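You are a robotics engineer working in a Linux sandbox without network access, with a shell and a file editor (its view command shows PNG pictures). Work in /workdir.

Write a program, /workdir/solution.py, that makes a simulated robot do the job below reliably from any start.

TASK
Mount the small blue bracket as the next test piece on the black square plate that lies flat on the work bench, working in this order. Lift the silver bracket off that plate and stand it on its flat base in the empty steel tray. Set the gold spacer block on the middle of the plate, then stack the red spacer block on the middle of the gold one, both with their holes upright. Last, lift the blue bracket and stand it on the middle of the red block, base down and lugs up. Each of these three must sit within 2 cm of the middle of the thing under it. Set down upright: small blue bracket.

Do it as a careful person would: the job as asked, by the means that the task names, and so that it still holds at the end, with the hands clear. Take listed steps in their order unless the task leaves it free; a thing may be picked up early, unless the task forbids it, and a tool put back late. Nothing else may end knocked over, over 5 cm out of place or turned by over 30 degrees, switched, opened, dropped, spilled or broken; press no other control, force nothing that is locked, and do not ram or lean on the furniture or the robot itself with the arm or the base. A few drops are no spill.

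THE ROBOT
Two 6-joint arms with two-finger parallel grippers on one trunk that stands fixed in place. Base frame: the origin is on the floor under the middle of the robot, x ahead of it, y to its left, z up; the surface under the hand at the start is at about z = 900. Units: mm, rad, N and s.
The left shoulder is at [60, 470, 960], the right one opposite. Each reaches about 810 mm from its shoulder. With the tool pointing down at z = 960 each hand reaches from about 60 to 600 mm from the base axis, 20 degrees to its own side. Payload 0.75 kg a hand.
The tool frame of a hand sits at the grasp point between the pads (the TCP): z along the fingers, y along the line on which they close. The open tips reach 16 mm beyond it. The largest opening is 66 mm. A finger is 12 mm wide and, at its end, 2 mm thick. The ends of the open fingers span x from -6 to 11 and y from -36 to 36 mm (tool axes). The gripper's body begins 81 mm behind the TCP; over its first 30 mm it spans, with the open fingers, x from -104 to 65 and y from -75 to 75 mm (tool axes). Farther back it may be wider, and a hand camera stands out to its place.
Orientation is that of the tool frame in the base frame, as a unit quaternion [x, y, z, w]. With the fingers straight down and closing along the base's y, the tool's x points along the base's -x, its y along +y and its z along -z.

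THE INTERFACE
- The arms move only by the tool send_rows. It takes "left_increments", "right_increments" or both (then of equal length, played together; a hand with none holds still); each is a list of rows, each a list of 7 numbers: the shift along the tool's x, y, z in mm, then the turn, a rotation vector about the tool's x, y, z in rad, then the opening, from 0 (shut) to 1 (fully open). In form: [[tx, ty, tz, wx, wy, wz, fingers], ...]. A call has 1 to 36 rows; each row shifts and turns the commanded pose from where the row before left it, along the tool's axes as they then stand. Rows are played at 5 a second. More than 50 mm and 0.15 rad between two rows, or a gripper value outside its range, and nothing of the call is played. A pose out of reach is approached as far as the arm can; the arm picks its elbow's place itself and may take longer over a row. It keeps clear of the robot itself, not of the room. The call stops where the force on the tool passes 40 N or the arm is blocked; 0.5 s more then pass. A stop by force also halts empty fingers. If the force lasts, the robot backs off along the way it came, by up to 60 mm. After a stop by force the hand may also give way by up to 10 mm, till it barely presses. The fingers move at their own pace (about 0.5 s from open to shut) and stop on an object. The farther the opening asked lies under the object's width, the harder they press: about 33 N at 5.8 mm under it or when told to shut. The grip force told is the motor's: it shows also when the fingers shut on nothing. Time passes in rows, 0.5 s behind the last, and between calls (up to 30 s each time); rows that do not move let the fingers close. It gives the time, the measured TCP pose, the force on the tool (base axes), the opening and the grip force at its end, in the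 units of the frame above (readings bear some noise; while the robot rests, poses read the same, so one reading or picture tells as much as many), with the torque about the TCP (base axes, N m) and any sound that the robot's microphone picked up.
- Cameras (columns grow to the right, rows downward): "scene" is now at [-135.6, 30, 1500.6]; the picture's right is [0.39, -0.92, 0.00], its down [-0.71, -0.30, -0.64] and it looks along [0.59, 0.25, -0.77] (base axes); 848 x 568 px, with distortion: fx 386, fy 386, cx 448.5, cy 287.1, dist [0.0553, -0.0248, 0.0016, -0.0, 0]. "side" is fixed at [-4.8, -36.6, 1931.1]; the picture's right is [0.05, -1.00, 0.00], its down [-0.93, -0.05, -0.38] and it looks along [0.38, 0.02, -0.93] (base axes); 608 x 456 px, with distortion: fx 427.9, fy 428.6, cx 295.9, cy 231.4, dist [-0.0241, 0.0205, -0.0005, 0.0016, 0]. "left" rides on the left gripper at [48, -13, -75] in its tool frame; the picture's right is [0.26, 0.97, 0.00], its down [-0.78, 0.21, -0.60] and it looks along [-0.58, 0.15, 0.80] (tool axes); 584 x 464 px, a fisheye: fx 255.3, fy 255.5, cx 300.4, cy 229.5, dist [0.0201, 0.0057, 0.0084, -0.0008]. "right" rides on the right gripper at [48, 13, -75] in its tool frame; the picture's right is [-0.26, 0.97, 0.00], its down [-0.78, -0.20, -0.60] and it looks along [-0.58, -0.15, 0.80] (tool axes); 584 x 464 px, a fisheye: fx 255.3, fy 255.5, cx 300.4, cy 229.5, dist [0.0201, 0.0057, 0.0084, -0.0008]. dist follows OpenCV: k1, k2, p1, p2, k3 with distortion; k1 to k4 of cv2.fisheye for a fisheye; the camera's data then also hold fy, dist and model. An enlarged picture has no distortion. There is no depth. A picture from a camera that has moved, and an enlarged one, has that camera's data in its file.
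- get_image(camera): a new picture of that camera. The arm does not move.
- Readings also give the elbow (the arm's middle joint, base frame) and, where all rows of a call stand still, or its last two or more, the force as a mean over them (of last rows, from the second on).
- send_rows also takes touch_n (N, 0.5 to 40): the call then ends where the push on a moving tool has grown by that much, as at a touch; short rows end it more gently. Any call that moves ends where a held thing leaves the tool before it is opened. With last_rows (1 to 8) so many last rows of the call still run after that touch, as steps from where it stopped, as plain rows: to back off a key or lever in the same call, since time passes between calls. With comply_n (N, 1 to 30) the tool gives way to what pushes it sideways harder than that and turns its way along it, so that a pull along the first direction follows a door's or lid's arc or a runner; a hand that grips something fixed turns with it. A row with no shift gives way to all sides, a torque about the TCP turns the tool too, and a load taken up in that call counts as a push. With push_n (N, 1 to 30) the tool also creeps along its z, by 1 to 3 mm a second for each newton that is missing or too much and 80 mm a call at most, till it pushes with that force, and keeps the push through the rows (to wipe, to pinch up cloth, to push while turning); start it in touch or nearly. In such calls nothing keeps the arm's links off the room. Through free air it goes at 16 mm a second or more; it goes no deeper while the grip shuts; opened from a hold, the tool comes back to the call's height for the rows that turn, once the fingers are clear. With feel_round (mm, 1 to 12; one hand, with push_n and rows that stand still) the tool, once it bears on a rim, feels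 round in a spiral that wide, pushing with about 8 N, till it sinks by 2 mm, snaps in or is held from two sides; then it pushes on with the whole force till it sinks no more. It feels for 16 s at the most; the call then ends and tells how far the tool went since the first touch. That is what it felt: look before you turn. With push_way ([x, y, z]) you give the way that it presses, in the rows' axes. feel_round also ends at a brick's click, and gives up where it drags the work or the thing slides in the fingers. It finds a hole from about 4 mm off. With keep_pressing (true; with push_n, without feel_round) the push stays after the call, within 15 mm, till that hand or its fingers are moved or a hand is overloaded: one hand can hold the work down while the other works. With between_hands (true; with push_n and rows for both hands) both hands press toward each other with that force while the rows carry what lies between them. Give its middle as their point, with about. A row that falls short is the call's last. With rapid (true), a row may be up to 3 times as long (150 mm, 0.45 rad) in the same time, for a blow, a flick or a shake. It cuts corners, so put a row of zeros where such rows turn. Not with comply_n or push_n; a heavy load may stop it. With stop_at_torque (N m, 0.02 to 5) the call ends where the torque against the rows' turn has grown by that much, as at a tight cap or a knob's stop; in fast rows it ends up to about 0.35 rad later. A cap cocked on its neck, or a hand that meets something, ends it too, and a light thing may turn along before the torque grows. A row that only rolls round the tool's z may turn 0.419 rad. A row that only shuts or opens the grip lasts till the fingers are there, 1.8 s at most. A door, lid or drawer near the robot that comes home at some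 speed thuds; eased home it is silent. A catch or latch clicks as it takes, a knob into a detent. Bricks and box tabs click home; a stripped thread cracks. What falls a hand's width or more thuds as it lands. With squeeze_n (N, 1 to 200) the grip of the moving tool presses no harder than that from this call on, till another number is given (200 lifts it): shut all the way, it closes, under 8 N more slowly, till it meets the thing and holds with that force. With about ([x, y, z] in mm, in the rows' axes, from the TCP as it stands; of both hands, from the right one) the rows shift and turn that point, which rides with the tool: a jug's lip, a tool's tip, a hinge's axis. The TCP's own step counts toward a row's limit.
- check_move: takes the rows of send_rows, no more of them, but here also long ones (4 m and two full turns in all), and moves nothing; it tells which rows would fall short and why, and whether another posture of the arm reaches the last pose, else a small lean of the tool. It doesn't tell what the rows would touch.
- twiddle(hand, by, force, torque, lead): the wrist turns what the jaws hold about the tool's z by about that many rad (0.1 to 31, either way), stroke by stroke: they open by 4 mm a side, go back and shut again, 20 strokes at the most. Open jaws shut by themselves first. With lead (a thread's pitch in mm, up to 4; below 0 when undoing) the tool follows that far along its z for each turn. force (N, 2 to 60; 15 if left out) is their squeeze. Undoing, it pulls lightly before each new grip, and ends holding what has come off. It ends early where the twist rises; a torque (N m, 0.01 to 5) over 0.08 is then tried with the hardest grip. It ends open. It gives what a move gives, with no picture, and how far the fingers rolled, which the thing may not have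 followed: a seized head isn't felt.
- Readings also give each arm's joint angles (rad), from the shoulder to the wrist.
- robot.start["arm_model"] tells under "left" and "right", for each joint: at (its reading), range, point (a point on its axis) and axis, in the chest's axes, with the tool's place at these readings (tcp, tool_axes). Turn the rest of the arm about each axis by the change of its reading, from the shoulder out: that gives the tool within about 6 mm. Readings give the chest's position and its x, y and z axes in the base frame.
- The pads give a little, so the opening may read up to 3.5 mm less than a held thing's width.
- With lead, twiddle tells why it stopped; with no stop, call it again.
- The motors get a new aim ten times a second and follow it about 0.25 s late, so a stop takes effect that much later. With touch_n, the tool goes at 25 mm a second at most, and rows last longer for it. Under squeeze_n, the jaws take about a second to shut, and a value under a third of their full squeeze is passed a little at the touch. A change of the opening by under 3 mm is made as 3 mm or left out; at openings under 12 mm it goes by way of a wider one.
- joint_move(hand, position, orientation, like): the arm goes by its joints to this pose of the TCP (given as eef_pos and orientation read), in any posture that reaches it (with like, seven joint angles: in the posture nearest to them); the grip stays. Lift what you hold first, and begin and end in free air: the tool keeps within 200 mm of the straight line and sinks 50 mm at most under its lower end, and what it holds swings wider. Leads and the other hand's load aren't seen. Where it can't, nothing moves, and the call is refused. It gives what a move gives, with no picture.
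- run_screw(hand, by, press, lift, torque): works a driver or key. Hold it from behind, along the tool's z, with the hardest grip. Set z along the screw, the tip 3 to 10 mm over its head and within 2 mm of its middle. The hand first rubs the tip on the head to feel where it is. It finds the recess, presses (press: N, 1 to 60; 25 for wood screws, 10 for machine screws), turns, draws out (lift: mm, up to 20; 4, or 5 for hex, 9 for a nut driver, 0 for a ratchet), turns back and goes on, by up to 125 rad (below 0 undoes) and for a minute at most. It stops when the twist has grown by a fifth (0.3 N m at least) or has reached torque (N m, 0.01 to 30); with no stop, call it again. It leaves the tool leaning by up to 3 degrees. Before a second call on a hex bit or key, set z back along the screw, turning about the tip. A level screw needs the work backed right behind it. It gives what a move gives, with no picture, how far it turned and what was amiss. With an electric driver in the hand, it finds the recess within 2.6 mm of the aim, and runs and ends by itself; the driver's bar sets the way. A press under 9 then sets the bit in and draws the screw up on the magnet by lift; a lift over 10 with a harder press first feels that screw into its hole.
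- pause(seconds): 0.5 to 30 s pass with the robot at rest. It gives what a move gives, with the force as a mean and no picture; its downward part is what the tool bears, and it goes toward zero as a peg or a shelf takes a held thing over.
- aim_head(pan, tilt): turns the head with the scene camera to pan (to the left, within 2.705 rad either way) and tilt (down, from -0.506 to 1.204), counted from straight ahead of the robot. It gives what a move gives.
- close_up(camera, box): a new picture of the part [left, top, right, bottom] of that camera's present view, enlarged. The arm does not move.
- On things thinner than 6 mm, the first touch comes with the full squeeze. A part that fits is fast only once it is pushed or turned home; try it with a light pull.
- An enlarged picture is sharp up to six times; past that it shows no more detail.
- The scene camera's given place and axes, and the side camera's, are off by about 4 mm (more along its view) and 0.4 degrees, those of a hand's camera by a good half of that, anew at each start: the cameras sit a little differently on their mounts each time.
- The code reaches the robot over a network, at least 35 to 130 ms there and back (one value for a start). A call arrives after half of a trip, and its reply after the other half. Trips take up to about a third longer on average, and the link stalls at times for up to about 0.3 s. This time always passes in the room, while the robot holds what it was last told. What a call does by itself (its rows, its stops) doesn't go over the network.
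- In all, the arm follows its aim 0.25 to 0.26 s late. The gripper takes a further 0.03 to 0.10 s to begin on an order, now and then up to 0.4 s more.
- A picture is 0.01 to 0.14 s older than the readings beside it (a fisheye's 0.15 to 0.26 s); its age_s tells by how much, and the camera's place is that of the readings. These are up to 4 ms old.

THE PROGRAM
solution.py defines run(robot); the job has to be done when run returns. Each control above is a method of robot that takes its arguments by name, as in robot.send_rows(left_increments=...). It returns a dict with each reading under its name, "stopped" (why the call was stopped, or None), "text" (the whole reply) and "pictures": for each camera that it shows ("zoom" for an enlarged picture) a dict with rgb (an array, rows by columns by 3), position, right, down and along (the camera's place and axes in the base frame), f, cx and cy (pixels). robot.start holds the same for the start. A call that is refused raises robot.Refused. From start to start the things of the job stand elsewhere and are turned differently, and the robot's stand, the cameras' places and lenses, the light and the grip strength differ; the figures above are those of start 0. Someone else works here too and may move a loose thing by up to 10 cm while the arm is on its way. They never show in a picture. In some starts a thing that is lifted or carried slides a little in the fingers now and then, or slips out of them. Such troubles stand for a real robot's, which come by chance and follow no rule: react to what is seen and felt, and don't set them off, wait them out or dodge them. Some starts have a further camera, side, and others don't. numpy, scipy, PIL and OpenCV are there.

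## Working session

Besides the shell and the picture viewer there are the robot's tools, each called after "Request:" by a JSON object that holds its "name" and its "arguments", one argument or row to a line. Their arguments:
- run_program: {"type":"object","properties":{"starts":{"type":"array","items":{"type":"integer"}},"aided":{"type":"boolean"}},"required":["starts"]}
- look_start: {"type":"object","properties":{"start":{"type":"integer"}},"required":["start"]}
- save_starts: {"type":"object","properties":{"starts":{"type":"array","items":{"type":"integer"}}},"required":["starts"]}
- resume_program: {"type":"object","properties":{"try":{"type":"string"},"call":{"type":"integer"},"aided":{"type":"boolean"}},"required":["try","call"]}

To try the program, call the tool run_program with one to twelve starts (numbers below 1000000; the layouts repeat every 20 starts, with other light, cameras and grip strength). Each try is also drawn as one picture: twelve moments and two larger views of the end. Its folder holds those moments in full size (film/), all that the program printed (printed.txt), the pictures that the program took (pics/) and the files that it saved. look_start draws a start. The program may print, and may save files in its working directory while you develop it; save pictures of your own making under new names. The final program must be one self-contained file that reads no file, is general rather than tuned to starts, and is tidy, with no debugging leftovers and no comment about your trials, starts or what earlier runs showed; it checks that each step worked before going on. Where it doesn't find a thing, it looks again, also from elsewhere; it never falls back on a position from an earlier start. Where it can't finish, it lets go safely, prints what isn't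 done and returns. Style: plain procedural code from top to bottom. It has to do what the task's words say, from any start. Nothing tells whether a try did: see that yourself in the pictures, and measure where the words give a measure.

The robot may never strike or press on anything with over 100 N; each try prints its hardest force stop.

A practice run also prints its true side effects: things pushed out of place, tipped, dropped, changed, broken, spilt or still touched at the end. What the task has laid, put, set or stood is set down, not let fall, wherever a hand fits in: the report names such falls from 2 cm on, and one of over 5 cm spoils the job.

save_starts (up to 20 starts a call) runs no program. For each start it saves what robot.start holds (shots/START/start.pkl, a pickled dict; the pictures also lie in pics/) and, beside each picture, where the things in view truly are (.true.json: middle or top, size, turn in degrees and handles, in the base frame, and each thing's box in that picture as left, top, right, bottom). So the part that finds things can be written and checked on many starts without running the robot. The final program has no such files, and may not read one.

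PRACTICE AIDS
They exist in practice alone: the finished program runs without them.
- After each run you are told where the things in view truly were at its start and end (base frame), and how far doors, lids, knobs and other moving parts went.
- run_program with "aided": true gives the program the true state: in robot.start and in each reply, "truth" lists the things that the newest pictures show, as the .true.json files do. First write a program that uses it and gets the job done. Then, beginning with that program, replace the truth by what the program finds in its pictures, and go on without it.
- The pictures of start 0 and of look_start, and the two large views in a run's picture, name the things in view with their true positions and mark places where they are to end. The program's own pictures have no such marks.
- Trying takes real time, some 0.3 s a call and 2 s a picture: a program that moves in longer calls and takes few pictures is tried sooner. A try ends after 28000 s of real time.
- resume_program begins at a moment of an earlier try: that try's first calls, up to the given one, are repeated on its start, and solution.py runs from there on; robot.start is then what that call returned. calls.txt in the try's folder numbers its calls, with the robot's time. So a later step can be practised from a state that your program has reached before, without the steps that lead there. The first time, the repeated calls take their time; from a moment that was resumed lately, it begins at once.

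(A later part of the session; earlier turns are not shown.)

View /workdir/v/scene_0.png

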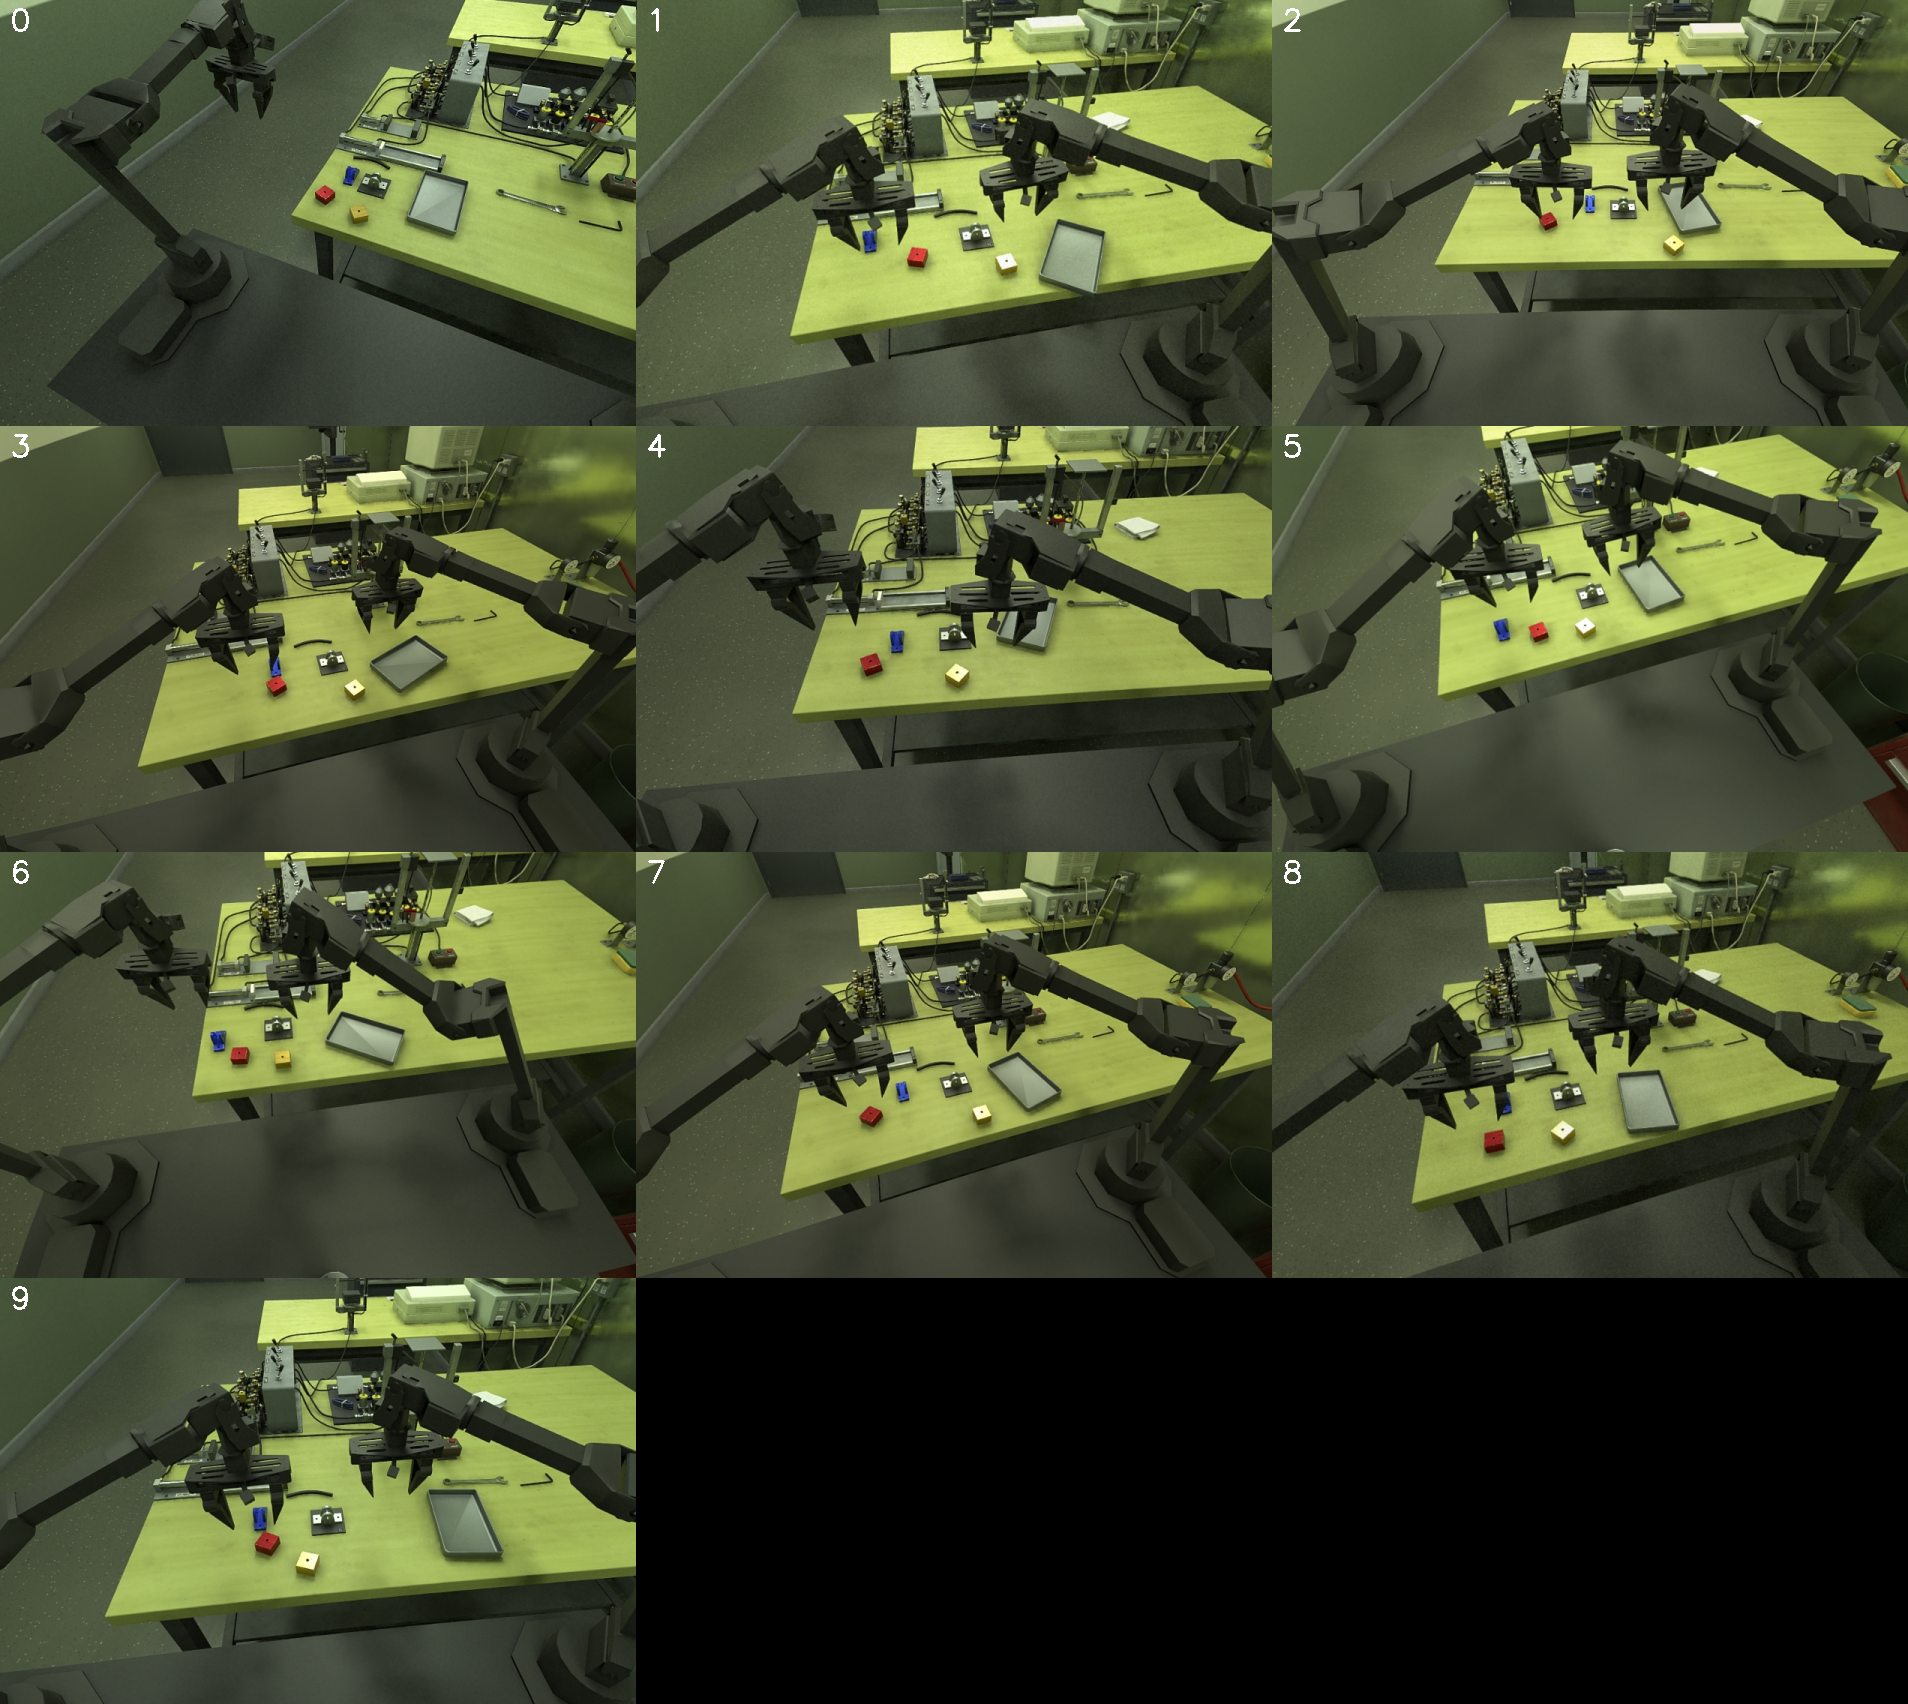

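View /workdir/v/scene_10.png

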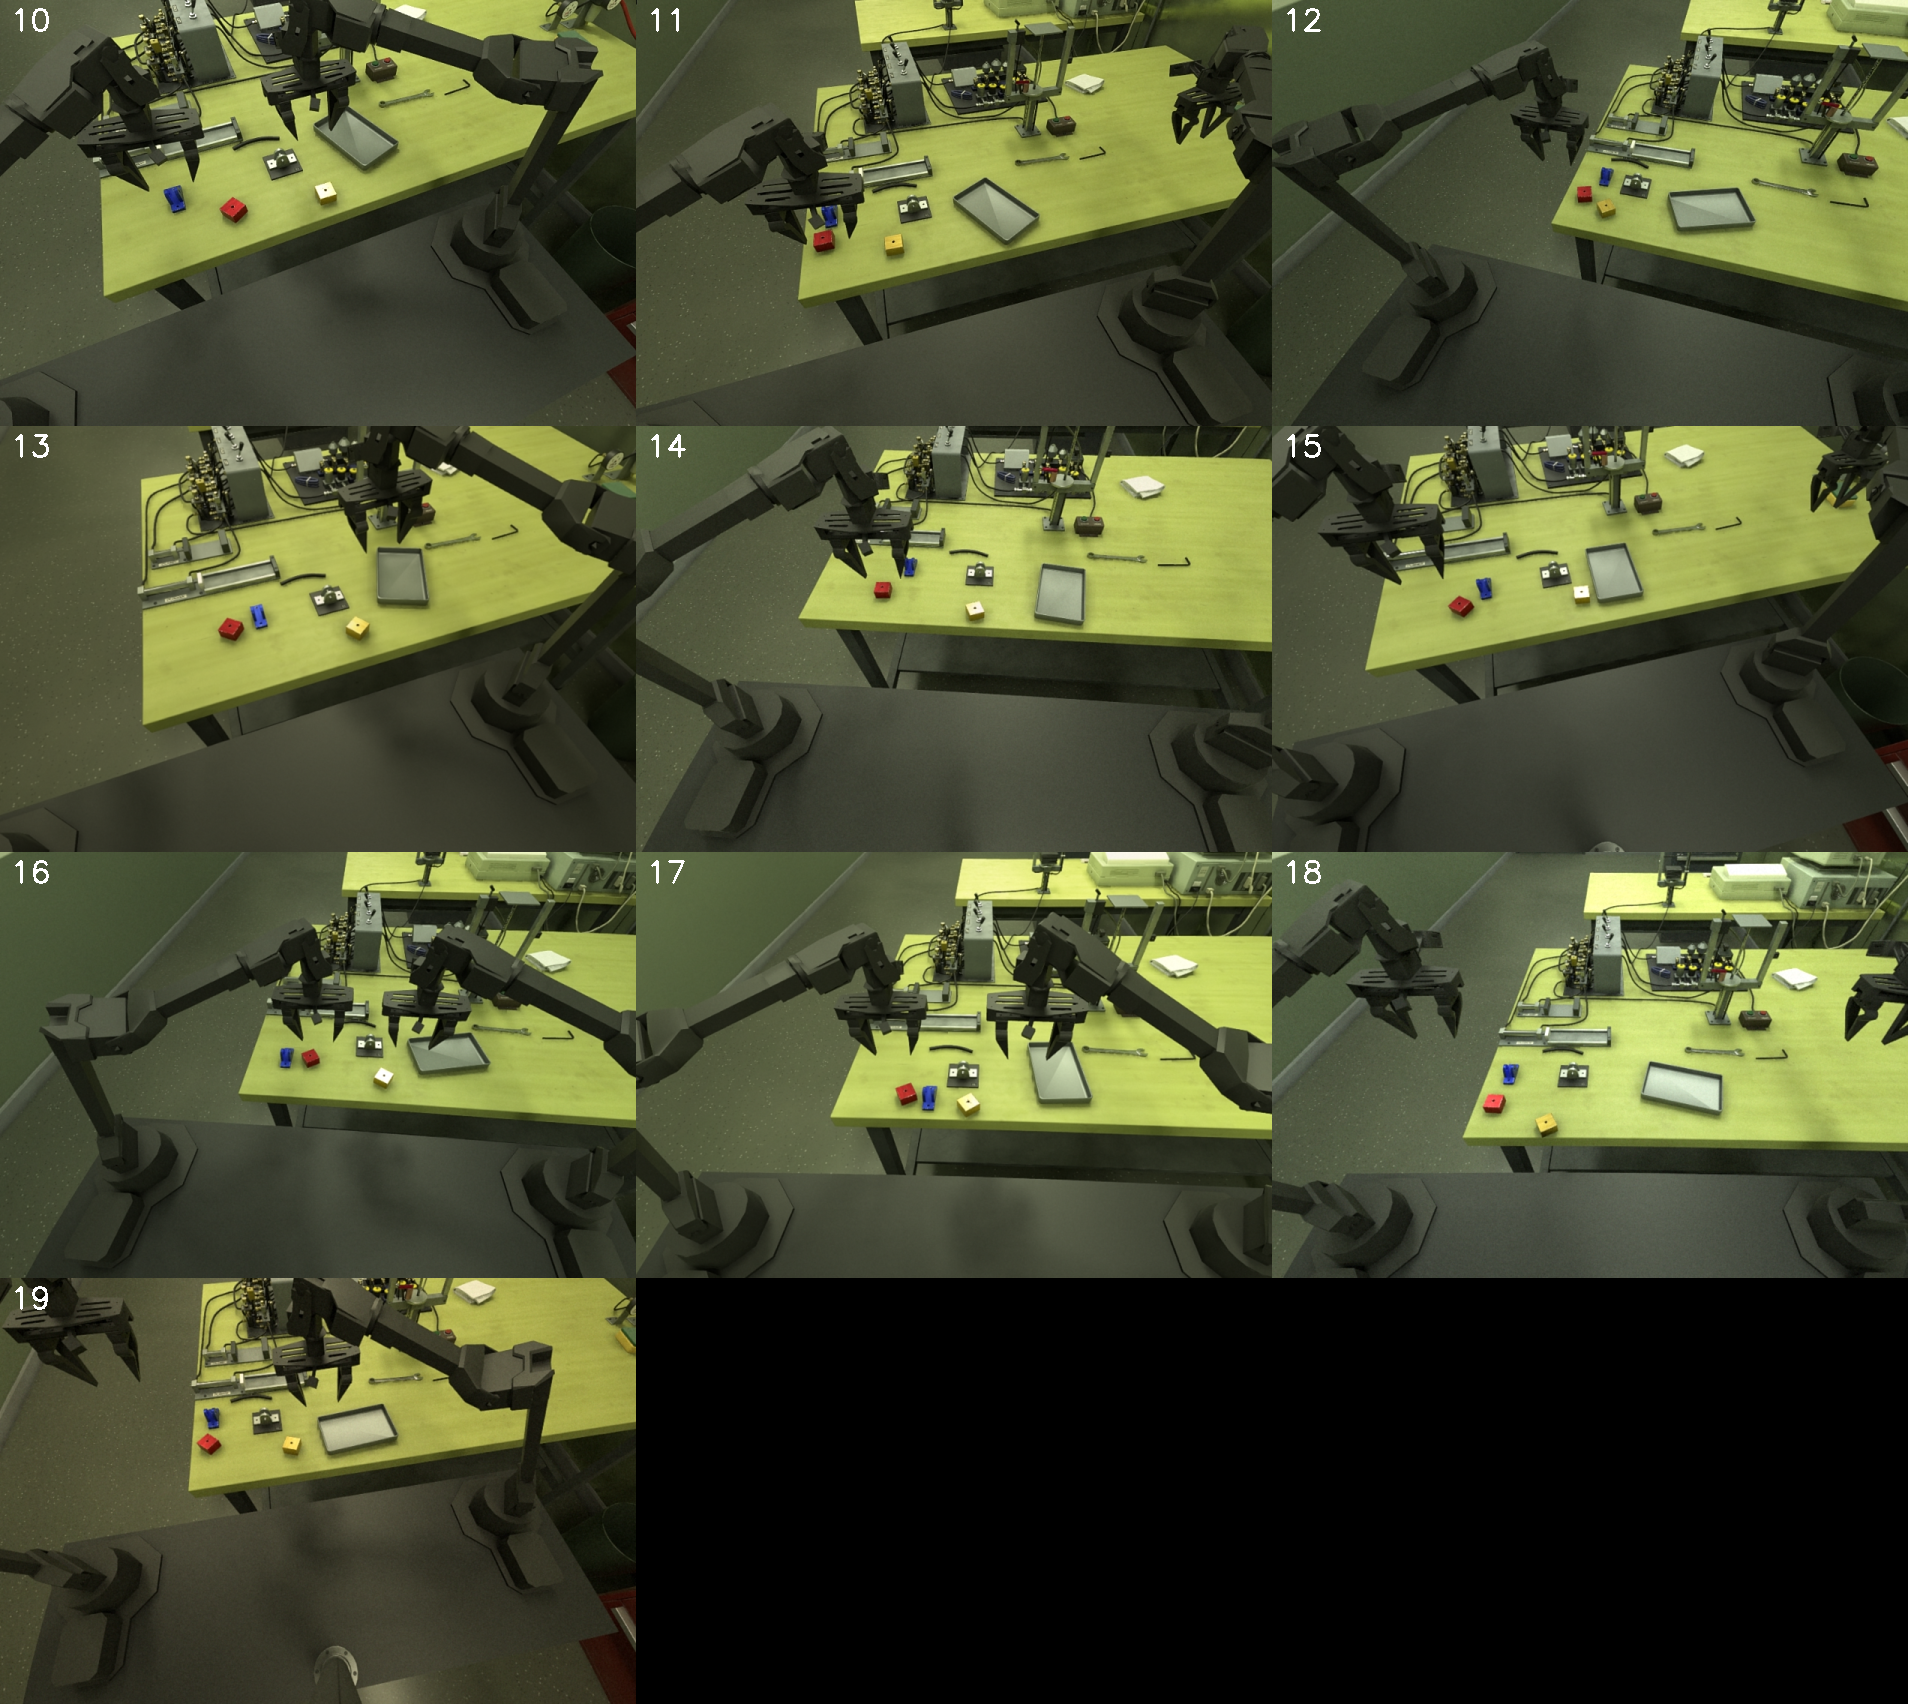

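```bash
cd /workdir; cat > solution.py <<'E'
import numpy as np, pickle, time, cv2
from scipy.spatial.transform import Rotation as Rot
DOWN=np.diag([-1.,1,-1])
def proj(p,P):
    d=np.asarray(P,float)-p['position']
    x,y,z=d@p['right'],d@p['down'],d@p['along']
    return p['cx']+p['f']*x/z,p['cy']+p['f']*y/z
def run(robot):
    s=robot.start
    print([a for a in dir(robot) if not a.startswith('_')])
    print(s.keys())
    tr={ (t['name'],i):t for i,t in enumerate(s['truth'])} if isinstance(s['truth'],list) else s['truth']
    print(s['truth'])
    sc=s['pictures']['scene']
    for t in s['truth']:
        if t['name'] in ('plain bracket','small blue bracket','spacer block','parts tray'):
            u,v=proj(sc,t.get('centre',t.get('top')))
            h=36 if t['name']!='parts tray' else 75
            t0=time.time()
            r=robot.close_up(camera='scene',box=[int(u-h),int(v-h*.75),int(u+h),int(v+h*.75)])
            print(t['name'],time.time()-t0,r['text'],{k:{a:(b.shape if a=='rgb' else b) for a,b in p.items()} for k,p in r['pictures'].items()})
    pos=np.array(s['left_eef_pos']); R=Rot.from_quat(s['left_orientation']).as_matrix()
    def go(p,Rn,g=1,n=None,**kw):
        nonlocal pos,R
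        p=np.array(p,float)
        rv=Rot.from_matrix(R.T@Rn).as_rotvec()
        n=n or max(1,int(np.ceil(max(np.linalg.norm(p-pos)/25,np.linalg.norm(rv)/.12))))
        rows=[];Rc=R.copy()
        for i in range(n):
            rows.append([*(Rc.T@(p-pos)/n),*(rv/n),g]); Rc=Rc@Rot.from_rotvec(rv/n).as_matrix()
        rows=[[float(x) for x in r] for r in rows]
        t0=time.time()
        r=robot.send_rows(left_increments=rows,**kw)
        pos,R=p,Rn
        print('go',p,'->',r['left_eef_pos'],np.round(np.degrees(Rot.from_matrix(Rot.from_quat(r['left_orientation']).as_matrix()@Rn.T).as_rotvec()),2),r['left_force'],r['t'],r['stopped'],list(r.get('pictures',{})),round(time.time()-t0,2))
        return r
    def yaw(a): return Rot.from_euler('z',a,degrees=True).as_matrix()@DOWN
    r=go([400,200,1060],DOWN); print(r['text']); print(r.keys())
    r=go([400,200,1060],DOWN)
    r=robot.get_image(camera='left'); print(r['text'],r.keys())
    r=go([470,240,1000],DOWN)
    r=robot.get_image(camera='left')
    r=robot.close_up(camera='left',box=[200,80,400,280]); print(r['text'],{k:{a:(b.shape if a=='rgb' else b) for a,b in p.items()} for k,p in r['pictures'].items()})
    r=go([470,166,1000],yaw(-90))
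    r=robot.get_image(camera='left')
    r=go([470,166,970],yaw(-90))
    r=robot.get_image(camera='left')
    r=robot.close_up(camera='left',box=[200,80,400,280])
    r=robot.get_image(camera='scene')
    r=go([470,166,1000],yaw(-60))
    r=go([372,279,1000],yaw(-20))
    r=robot.get_image(camera='left')
    r=go([342,169,1000],yaw(-53))
    r=robot.get_image(camera='left')
    c=robot.check_move(left_increments=[[0,0,-50,0,0,0,1],[-500,0,0,0,0,0,1]]); print(c)
    print(r['truth'])
E
```

```text
(no output)
```

Request:
{"name": "run_program", "arguments": {
  "starts": [0],
  "aided": true
}}

```text
start 0: the program ran to its end; ended at 18 s after 23 calls; force stops 0; side effects: none; picture: runs/002_start0/film.png
truly, at the start (base frame, mm): plain bracket middle [470.0, 166.0, 924.0], turned -90.0 degrees; parts tray top [473.0, -15.0, 903.0], turned 178.0 degrees; spacer block middle [342.0, 169.0, 912.0], turned 127.0 degrees; black test plate middle [470.0, 166.0, 902.0], turned -90.0 degrees; spacer block middle [372.0, 279.0, 912.0], turned 160.0 degrees; small blue bracket middle [479.0, 241.0, 919.0], turned 0.0 degrees; hex key middle [562.0, -404.0, 902.0], turned -87.0 degrees; hose offcut middle [565.0, 206.0, 905.0], turned -90.0 degrees; pusher middle [625.0, 213.0, 921.0], slid to 0.0 (shut 0.0, open 112.0); spanner middle [572.0, -244.0, 904.0], turned -93.0 degrees; lift platen middle [735.0, -359.0, 1181.0], slid to 100.0 (shut 0.0, open 100.0)
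truly, at the end (base frame, mm): plain bracket middle [470.0, 166.0, 924.0], turned -90.0 degrees; parts tray top [473.0, -15.0, 903.0], turned 178.0 degrees; spacer block middle [342.0, 169.0, 912.0], turned 127.0 degrees; black test plate middle [470.0, 166.0, 902.0], turned -90.0 degrees; spacer block middle [372.0, 279.0, 912.0], turned 160.0 degrees; small blue bracket middle [479.0, 241.0, 919.0], turned 0.0 degrees; hose offcut middle [565.0, 206.0, 905.0], turned -90.0 degrees; steel parts tray middle [473.0, -15.0, 911.0], turned 178.0 degrees; pusher middle [625.0, 213.0, 921.0], slid to 0.0 (shut 0.0, open 112.0); hex key middle [562.0, -404.0, 902.0], turned -87.0 degrees; spanner middle [572.0, -244.0, 904.0], turned -93.0 degrees; clamp jaw middle [770.0, 218.0, 922.0], slid to 0.0 (shut 0.0, open 58.0); lift platen middle [735.0, -359.0, 1181.0], slid to 100.0 (shut 0.0, open 100.0)
truly, parts that move: pusher slides from 0 (shut) to 112 (open) mm: 0 at the start, 0 to 0 on the way, 0 at the end; lift platen slides from 0 (shut) to 100 (open) mm: 100 at the start, 100 to 100 on the way, 100 at the end; clamp jaw slides from 0 (shut) to 58 (open) mm: 0 at the start, 0 to 0 on the way, 0 at the end
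centre': [562.0, -404.0, 902.0], 'size': [95.0, 36.0, 5.0], 'yaw': -87.0, 'tilt': 0, 'foot_top_z': [900.0, 905.0], 'handles': [[546.0, -395.0, 902.0]]}, {'name': 'spanner', 'centre': [572.0, -244.0, 904.0], 'size': [174.0, 30.0, 9.0], 'yaw': -93.0, 'tilt': 1, 'foot_top_z': [898.0, 909.0], 'handles': [[571.0, -245.0, 904.0]]}, {'name': 'clamp jaw', 'centre': [770.0, 218.0, 922.0], 'moves': 'slides', 'axis': [0.0, -1.0, 0.0], 'now': 0.0, 'shut_open': [0.0, 58.0]}, {'name': 'lift platen', 'centre': [735.0, -359.0, 1181.0], 'moves': 'slides', 'axis': [0.0, 0.0, 1.0], 'now': 100.0, 'shut_open': [0.0, 100.0]}], 'pictures': {}}
[{'name': 'plain bracket', 'centre': [470.0, 166.0, 924.0], 'size': [70.0, 28.0, 38.0], 'yaw': -90.0, 'tilt': 0, 'foot_top_z': [905.0, 943.0]}, {'name': 'parts tray', 'top': [473.0, -15.0, 903.0], 'size': [188.0, 114.0], 'yaw': 178.0}, {'name': 'spacer block', 'centre': [342.0, 169.0, 912.0], 'size': [40.0, 40.0, 25.0], 'yaw': 127.0, 'tilt': 0, 'foot_top_z': [900.0, 925.0]}, {'name': 'black test plate', 'centre': [470.0, 166.0, 902.0], 'size': [80.0, 80.0, 5.0], 'yaw': -90.0, 'tilt': 0, 'foot_top_z': [900.0, 905.0]}, {'name': 'spacer block', 'centre': [372.0, 279.0, 912.0], 'size': [40.0, 40.0, 25.0], 'yaw': 160.0, 'tilt': 0, 'foot_top_z': [900.0, 925.0]}, {'name': 'small blue bracket', 'centre': [479.0, 241.0, 919.0], 'size': [70.0, 28.0, 38.0], 'yaw': 0.0, 'tilt': 0, 'foot_top_z': [900.0, 938.0]}, {'name': 'hose offcut', 'centre': [565.0, 206.0, 905.0], 'size': [134.0, 33.0, 13.0], 'yaw': -90.0, 'tilt': 0, 'foot_top_z': [898.0, 912.0]}, {'name': 'steel parts tray', 'centre': [473.0, -15.0, 911.0], 'size': [200.0, 125.0, 22.0], 'yaw': 178.0, 'tilt': 0, 'foot_top_z': [900.0, 922.0]}, {'name': 'pusher', 'centre': [625.0, 213.0, 921.0], 'moves': 'slides',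 'axis': [0.0, -1.0, 0.0], 'now': 0.0, 'shut_open': [0.0, 112.0]}, {'name': 'hex key', 'centre': [562.0, -404.0, 902.0], 'size': [95.0, 36.0, 5.0], 'yaw': -87.0, 'tilt': 0, 'foot_top_z': [900.0, 905.0], 'handles': [[546.0, -395.0, 902.0]]}, {'name': 'spanner', 'centre': [572.0, -244.0, 904.0], 'size': [174.0, 30.0, 9.0], 'yaw': -93.0, 'tilt': 1, 'foot_top_z': [898.0, 909.0], 'handles': [[571.0, -245.0, 904.0]]}, {'name': 'clamp jaw', 'centre': [770.0, 218.0, 922.0], 'moves': 'slides', 'axis': [0.0, -1.0, 0.0], 'now': 0.0, 'shut_open': [0.0, 58.0]}, {'name': 'lift platen', 'centre': [735.0, -359.0, 1181.0], 'moves': 'slides', 'axis': [0.0, 0.0, 1.0], 'now': 100.0, 'shut_open': [0.0, 100.0]}]
```

```bash
cd /workdir; ls -R runs/002_start0 | head -80; cut -c1-700 runs/002_start0/printed.txt | head -120; cat runs/002_start0/calls.txt | cut -c1-200
```

```text
runs/002_start0:
calls.txt
film
film.png
pics
printed.txt
solution.py

runs/002_start0/film:
00_0s.png
01_0s.png
02_7s.png
03_7s.png
04_12s.png
05_12s.png
06_12s.png
07_12s.png
08_17s.png
09_17s.png
10_18s.png
11_18s.png

runs/002_start0/pics:
000_left.json
000_left.png
000_right.json
000_right.png
000_scene.json
000_scene.png
000_side.json
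000_side.png
001_zoom.json
001_zoom.png
002_zoom.json
002_zoom.png
003_zoom.json
003_zoom.png
004_zoom.json
004_zoom.png
005_zoom.json
005_zoom.png
008_left.json
008_left.png
011_left.json
011_left.png
012_zoom.json
012_zoom.png
014_left.json
014_left.png
016_left.json
016_left.png
018_zoom.json
018_zoom.png
019_scene.json
019_scene.png
022_left.json
022_left.png
025_left.json
025_left.png
['Refused', 'start']
dict_keys(['stopped', 'text', 't', 'left_eef_pos', 'left_orientation', 'left_force', 'left_torque', 'left_gripper_width', 'left_grip_force', 'left_joint angles', 'left_elbow', 'right_eef_pos', 'right_orientation', 'right_force', 'right_torque', 'right_gripper_width', 'right_grip_force', 'right_joint angles', 'right_elbow', 'chest position', 'chest axes', 'head pan, tilt', 'truth', 'pictures', 'arm_model'])
[{'name': 'plain bracket', 'centre': [470.0, 166.0, 924.0], 'size': [70.0, 28.0, 38.0], 'yaw': -90.0, 'tilt': 0, 'foot_top_z': [905.0, 943.0]}, {'name': 'parts tray', 'top': [473.0, -15.0, 903.0], 'size': [188.0, 114.0], 'yaw': 178.0}, {'name': 'spacer block', 'centre': [342.0, 169.0, 912.0], 'size': [40.0, 40.0, 25.0], 'yaw': 127.0, 'tilt': 0, 'foot_top_z': [900.0, 925.0]}, {'name': 'black test plate', 'centre': [470.0, 166.0, 902.0], 'size': [80.0, 80.0, 5.0], 'yaw': -90.0, 'tilt': 0, 'foot_top_z': [900.0, 905.0]}, {'name': 'spacer block', 'centre': [372.0, 279.0, 912.0], 'size': [40.0, 40.0, 25.0], 'yaw': 160.0, 'tilt': 0, 'foot_top_z': [900.0, 925.0]}, {'name': 'small blue bracket', 'cen
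plain bracket 1.1765050888061523 10.61 times; it has an f, cx and cy of its own {'zoom': {'position': array([-135.6,   30. , 1500.6]), 'right': array([ 0.3878, -0.9217,  0.    ]), 'down': array([-0.7102, -0.2988, -0.6374]), 'along': array([ 0.5875,  0.2472, -0.7705]), 'f': 4094.3, 'cx': -110.6, 'cy': 795.4, 'age_s': 0.036, 'rgb': (572, 848, 3)}}
parts tray 0.7593438625335693 5.07 times; it has an f, cx and cy of its own {'zoom': {'position': array([-135.6,   30. , 1500.6]), 'right': array([ 0.3878, -0.9217,  0.    ]), 'down': array([-0.7102, -0.2988, -0.6374]), 'along': array([ 0.5875,  0.2472, -0.7705]), 'f': 1957.5, 'cx': -240.6, 'cy': 379.8, 'age_s': 0.052, 'rgb': (572, 848, 3)}}
spacer block 0.7625622749328613 10.59 times; it has an f, cx and cy of its own {'zoom': {'position': array([-135.6,   30. , 1500.6]), 'right': array([ 0.3878, -0.9217,  0.    ]), 'down': array([-0.7102, -0.2988, -0.6374]), 'along': array([ 0.5875,  0.2472, -0.7705]), 'f': 4088.0, 'cx': 122.5, 'cy': 319.0, 'age_s': 0.035, 'rgb': (572, 848, 3)}}
spacer block 0.8111441135406494 10.59 times; it has an f, cx and cy of its own {'zoom': {'position': array([-135.6,   30. , 1500.6]), 'right': array([ 0.3878, -0.9217,  0.    ]), 'down': array([-0.7102, -0.2988, -0.6374]), 'along': array([ 0.5875,  0.2472, -0.7705]), 'f': 4088.0, 'cx': 587.9, 'cy': 593.8, 'age_s': 0.024, 'rgb': (572, 848, 3)}}
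small blue bracket 0.8796815872192383 10.61 times; it has an f, cx and cy of its own {'zoom': {'position': array([-135.6,   30. , 1500.6]), 'right': array([ 0.3878, -0.9217,  0.    ]), 'down': array([-0.7102, -0.2988, -0.6374]), 'along': array([ 0.5875,  0.2472, -0.7705]), 'f': 4094.3, 'cx': 217.5, 'cy': 901.1, 'age_s': 0.027, 'rgb': (572, 848, 3)}}
go [ 400.  200. 1060.] -> [398.1, 202.2, 1060.5] [0.46 0.23 0.  ] [-13.8, 11.9, -9.0] 3.9 None [] 1.88
t: 3.9
left_eef_pos: [398.1, 202.2, 1060.5]
left_orientation: [0.0, 1.0, 0.004, -0.002]
left_force: [-13.8, 11.9, -9.0]
left_torque: [-0.22, -0.23, -0.03]
left_gripper_width: 66.0
left_grip_force: 0.1
left_joint angles: [0.672, 0.258, 0.0, 1.229, -0.005, 1.663, 0.67]
left_elbow: [164.9, 387.1, 1234.9]
right_eef_pos: [300.7, -471.0, 1158.3]
right_orientation: [0.002, 1.0, -0.001, -0.004]
right_force: [-1.3, 1.0, -1.9]
right_torque: [-0.06, -0.31, -0.08]
right_gripper_width: 66.0
right_grip_force: 0.0
right_joint angles: [-0.002, -0.335, 0.0, 1.583, -0.002, 1.902, 0.0]
right_elbow: [18.0, -470.1, 1263.1]
left joints allow a turn about the tool's z of: [3.665, -2.269]
chest position: [-0.0, -0.2, 960.0]
chest axes: [[1.0, 0.0, 0.0], [0.0, 1.0, 0.0], [0.0, 0.0, 1.0]]
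head pan, tilt: [0.398, 0.88]
dict_keys(['stopped', 'text', 't', 'left_eef_pos', 'left_orientation', 'left_force', 'left_torque', 'left_gripper_width', 'left_grip_force', 'left_joint angles', 'left_elbow', 'right_eef_pos', 'right_orientation', 'right_force', 'right_torque', 'right_gripper_width', 'right_grip_force', 'right_joint angles', 'right_elbow', "left joints allow a turn about the tool's z of", 'chest position', 'chest axes', 'head pan, tilt', 'truth', 'pictures'])
go [ 400.  200. 1060.] -> [398.5, 201.6, 1060.4] [0.46 0.23 0.  ] [-13.8, 11.4, -9.5] 4.7 None [] 0.5
taken dict_keys(['stopped', 'text', 'taken', 'truth', 'pictures'])
go [ 470.  240. 1000.] -> [466.6, 240.9, 999.7] [0.69 0.46 0.  ] [-15.8, 9.4, -5.6] 6.5 None [] 1.05
2.46 times; it has an f, cx and cy of its own {'zoom': {'position': array([ 420.2,  226.7, 1075. ]), 'right': array([-0.2561,  0.9666,  0.014 ]), 'down': array([0.7817, 0.1985, 0.5912]), 'along': array([ 0.5687,  0.1623, -0.8064]), 'f': 628.3, 'cx': 293.2, 'cy': 443.9, 'age_s': 0.2, 'rgb': (584, 584, 3)}}
go [ 470.  166. 1000.] -> [470.5, 167.0, 999.0] [ 0.49 -0.16  0.65] [-20.4, 15.6, -8.2] 10.3 None [] 1.9
go [470. 166. 970.] -> [471.1, 165.2, 971.4] [ 0.49 -0.16  0.16] [6.8, -4.5, 5.4] 11.4 None [] 0.81
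go [ 470.  166. 1000.] -> [470.1, 165.9, 998.8] [ 0.77 -0.05 -0.41] [-19.7, 13.9, -8.5] 13.5 None [] 0.91
go [ 372.  279. 1000.] -> [373.4, 277.7, 993.3] [ 1.15  0.61 -0.62] [13.5, -9.6, 3.3] 15.5 None [] 1.04
go [ 342.  169. 1000.] -> [341.9, 173.1, 998.5] [ 0.67 -0.2   0.38] [-10.0, 11.8, -5.5] 17.3 None [] 0.83
{'stopped': None, 'text': 'left hand would fall short: row 2 (row 2: the arm is stretched; short by 380.0 mm and 0.0 rad; no clear posture reaches the last pose from here)', 'left hand would fall short': 'row 2 (row 2: the arm is stretched; short by 380.0 mm and 0.0 rad; no clear posture reaches the last pose from here)', 'truth': [{'name': 'plain bracket', 'centre': [470.0, 166.0, 924.0], 'size': [70.0, 28.0, 38.0], 'yaw': -90.0, 'tilt': 0, 'foot_top_z': [905.0, 943.0]}, {'name': 'parts tray', 'top': [473.0, -15.0, 903.0], 'size': [188.0, 114.0], 'yaw': 178.0}, {'name': 'spacer block', 'centre': [342.0, 169.0, 912.0], 'size': [40.0, 40.0, 25.0], 'yaw': 127.0, 'tilt': 0, 'foot_top_z': [900.0
[{'name': 'plain bracket', 'centre': [470.0, 166.0, 924.0], 'size': [70.0, 28.0, 38.0], 'yaw': -90.0, 'tilt': 0, 'foot_top_z': [905.0, 943.0]}, {'name': 'parts tray', 'top': [473.0, -15.0, 903.0], 'size': [188.0, 114.0], 'yaw': 178.0}, {'name': 'spacer block', 'centre': [342.0, 169.0, 912.0], 'size': [40.0, 40.0, 25.0], 'yaw': 127.0, 'tilt': 0, 'foot_top_z': [900.0, 925.0]}, {'name': 'black test plate', 'centre': [470.0, 166.0, 902.0], 'size': [80.0, 80.0, 5.0], 'yaw': -90.0, 'tilt': 0, 'foot_top_z': [900.0, 905.0]}, {'name': 'spacer block', 'centre': [372.0, 279.0, 912.0], 'size': [40.0, 40.0, 25.0], 'yaw': 160.0, 'tilt': 0, 'foot_top_z': [900.0, 925.0]}, {'name': 'small blue bracket', 'cen
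1 0.1 s close_up
2 0.3 s close_up
3 0.4 s close_up
4 0.6 s close_up
5 0.8 s close_up
6 3.9 s send_rows
7 4.7 s send_rows
8 4.9 s get_image
9 6.5 s send_rows
10 6.6 s get_image
11 6.8 s close_up
12 10.3 s send_rows
13 10.4 s get_image
14 11.4 s send_rows
15 11.6 s get_image
16 11.7 s close_up
17 11.9 s get_image
18 13.5 s send_rows
19 15.5 s send_rows
20 15.6 s get_image
21 17.3 s send_rows
22 17.5 s get_image
23 17.7 s check_move
```

```bash
cd /workdir; cat > m.py <<'E'
#!/usr/bin/env python3
import cv2,numpy as np,sys,os
# usage: m.py out cols cellw files...
out,cols,w=sys.argv[1],int(sys.argv[2]),int(sys.argv[3])
ims=[]
for f in sys.argv[4:]:
    im=cv2.imread(f); h=int(im.shape[0]*w/im.shape[1])
    im=cv2.resize(im,(w,h),interpolation=cv2.INTER_AREA if w<im.shape[1] else cv2.INTER_CUBIC)
    lab=f.replace('runs/','').replace('pics/','').replace('.png','')
    cv2.putText(im,lab,(4,14),0,.45,(0,0,0),3);cv2.putText(im,lab,(4,14),0,.45,(255,255,255),1)
    ims.append(im)
rows=[]
for i in range(0,len(ims),cols):
    r=ims[i:i+cols]; H=max(x.shape[0] for x in r)
    r=[np.pad(x,((0,H-x.shape[0]),(0,0),(0,0))) for x in r]+[np.zeros((H,w,3),np.uint8)]*(cols-len(r))
    rows.append(np.hstack(r))
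cv2.imwrite(out,np.vstack(rows))
E
P=runs/002_start0/pics; python3 m.py v/a.png 3 620 $P/00[1-5]_zoom.png $P/019_scene.png; python3 m.py v/b.png 3 584 $P/008_left.png $P/011_left.png $P/012_zoom.png $P/014_left.png $P/016_left.png $P/018_zoom.png $P/022_left.png $P/025_left.png
```

```text
(no output)
```

View /workdir/v/a.png

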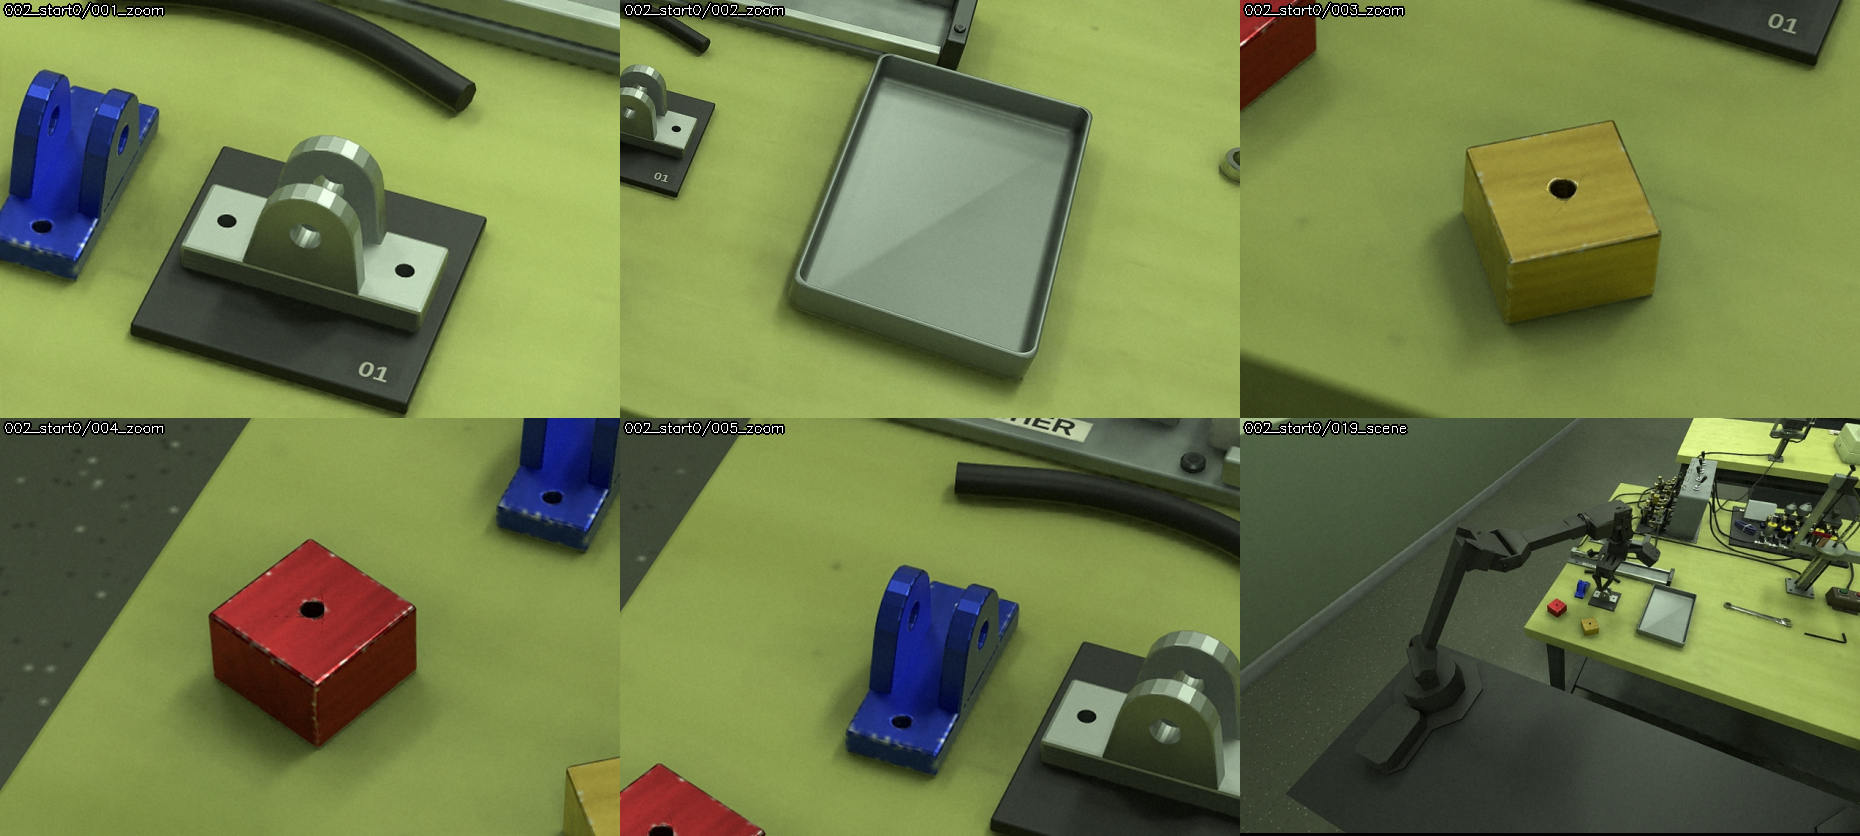

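View /workdir/v/b.png

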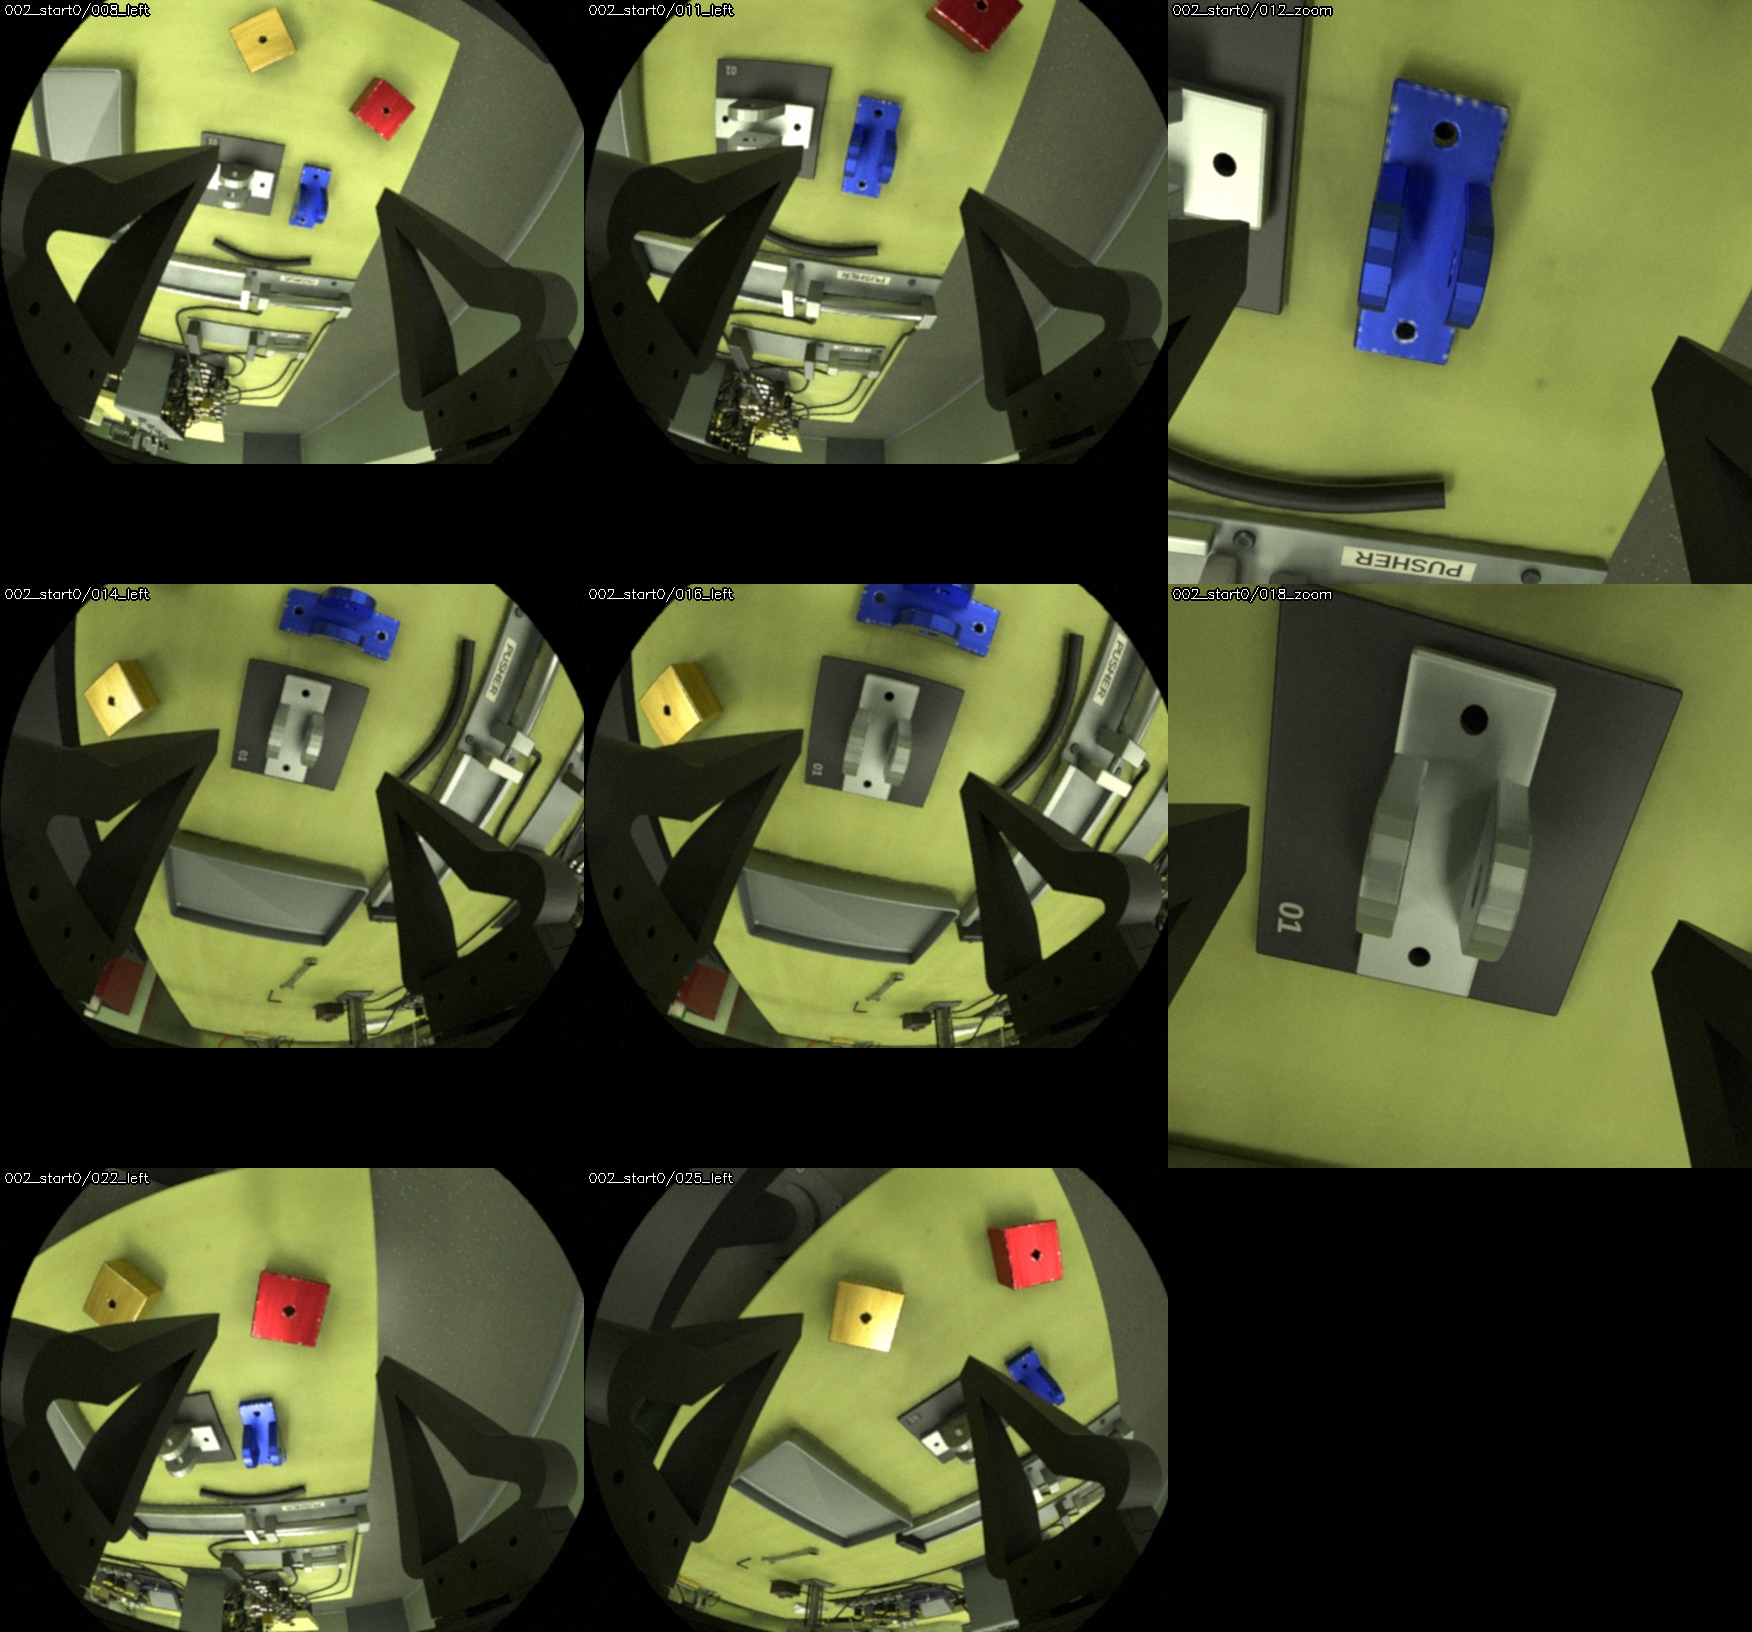

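```bash
cd /workdir; cat > geo0.py <<'E'
import cv2,json,numpy as np
from scipy.optimize import least_squares
P='runs/002_start0/pics/'
for n in ['001','018','012']:
    im=cv2.imread(P+n+'_zoom.png'); 
    cv2.imwrite(f'v/g{n}.png',cv2.resize(im,None,fx=2,fy=2,interpolation=cv2.INTER_CUBIC))
E
python3 geo0.py
```

```text
(no output)
```

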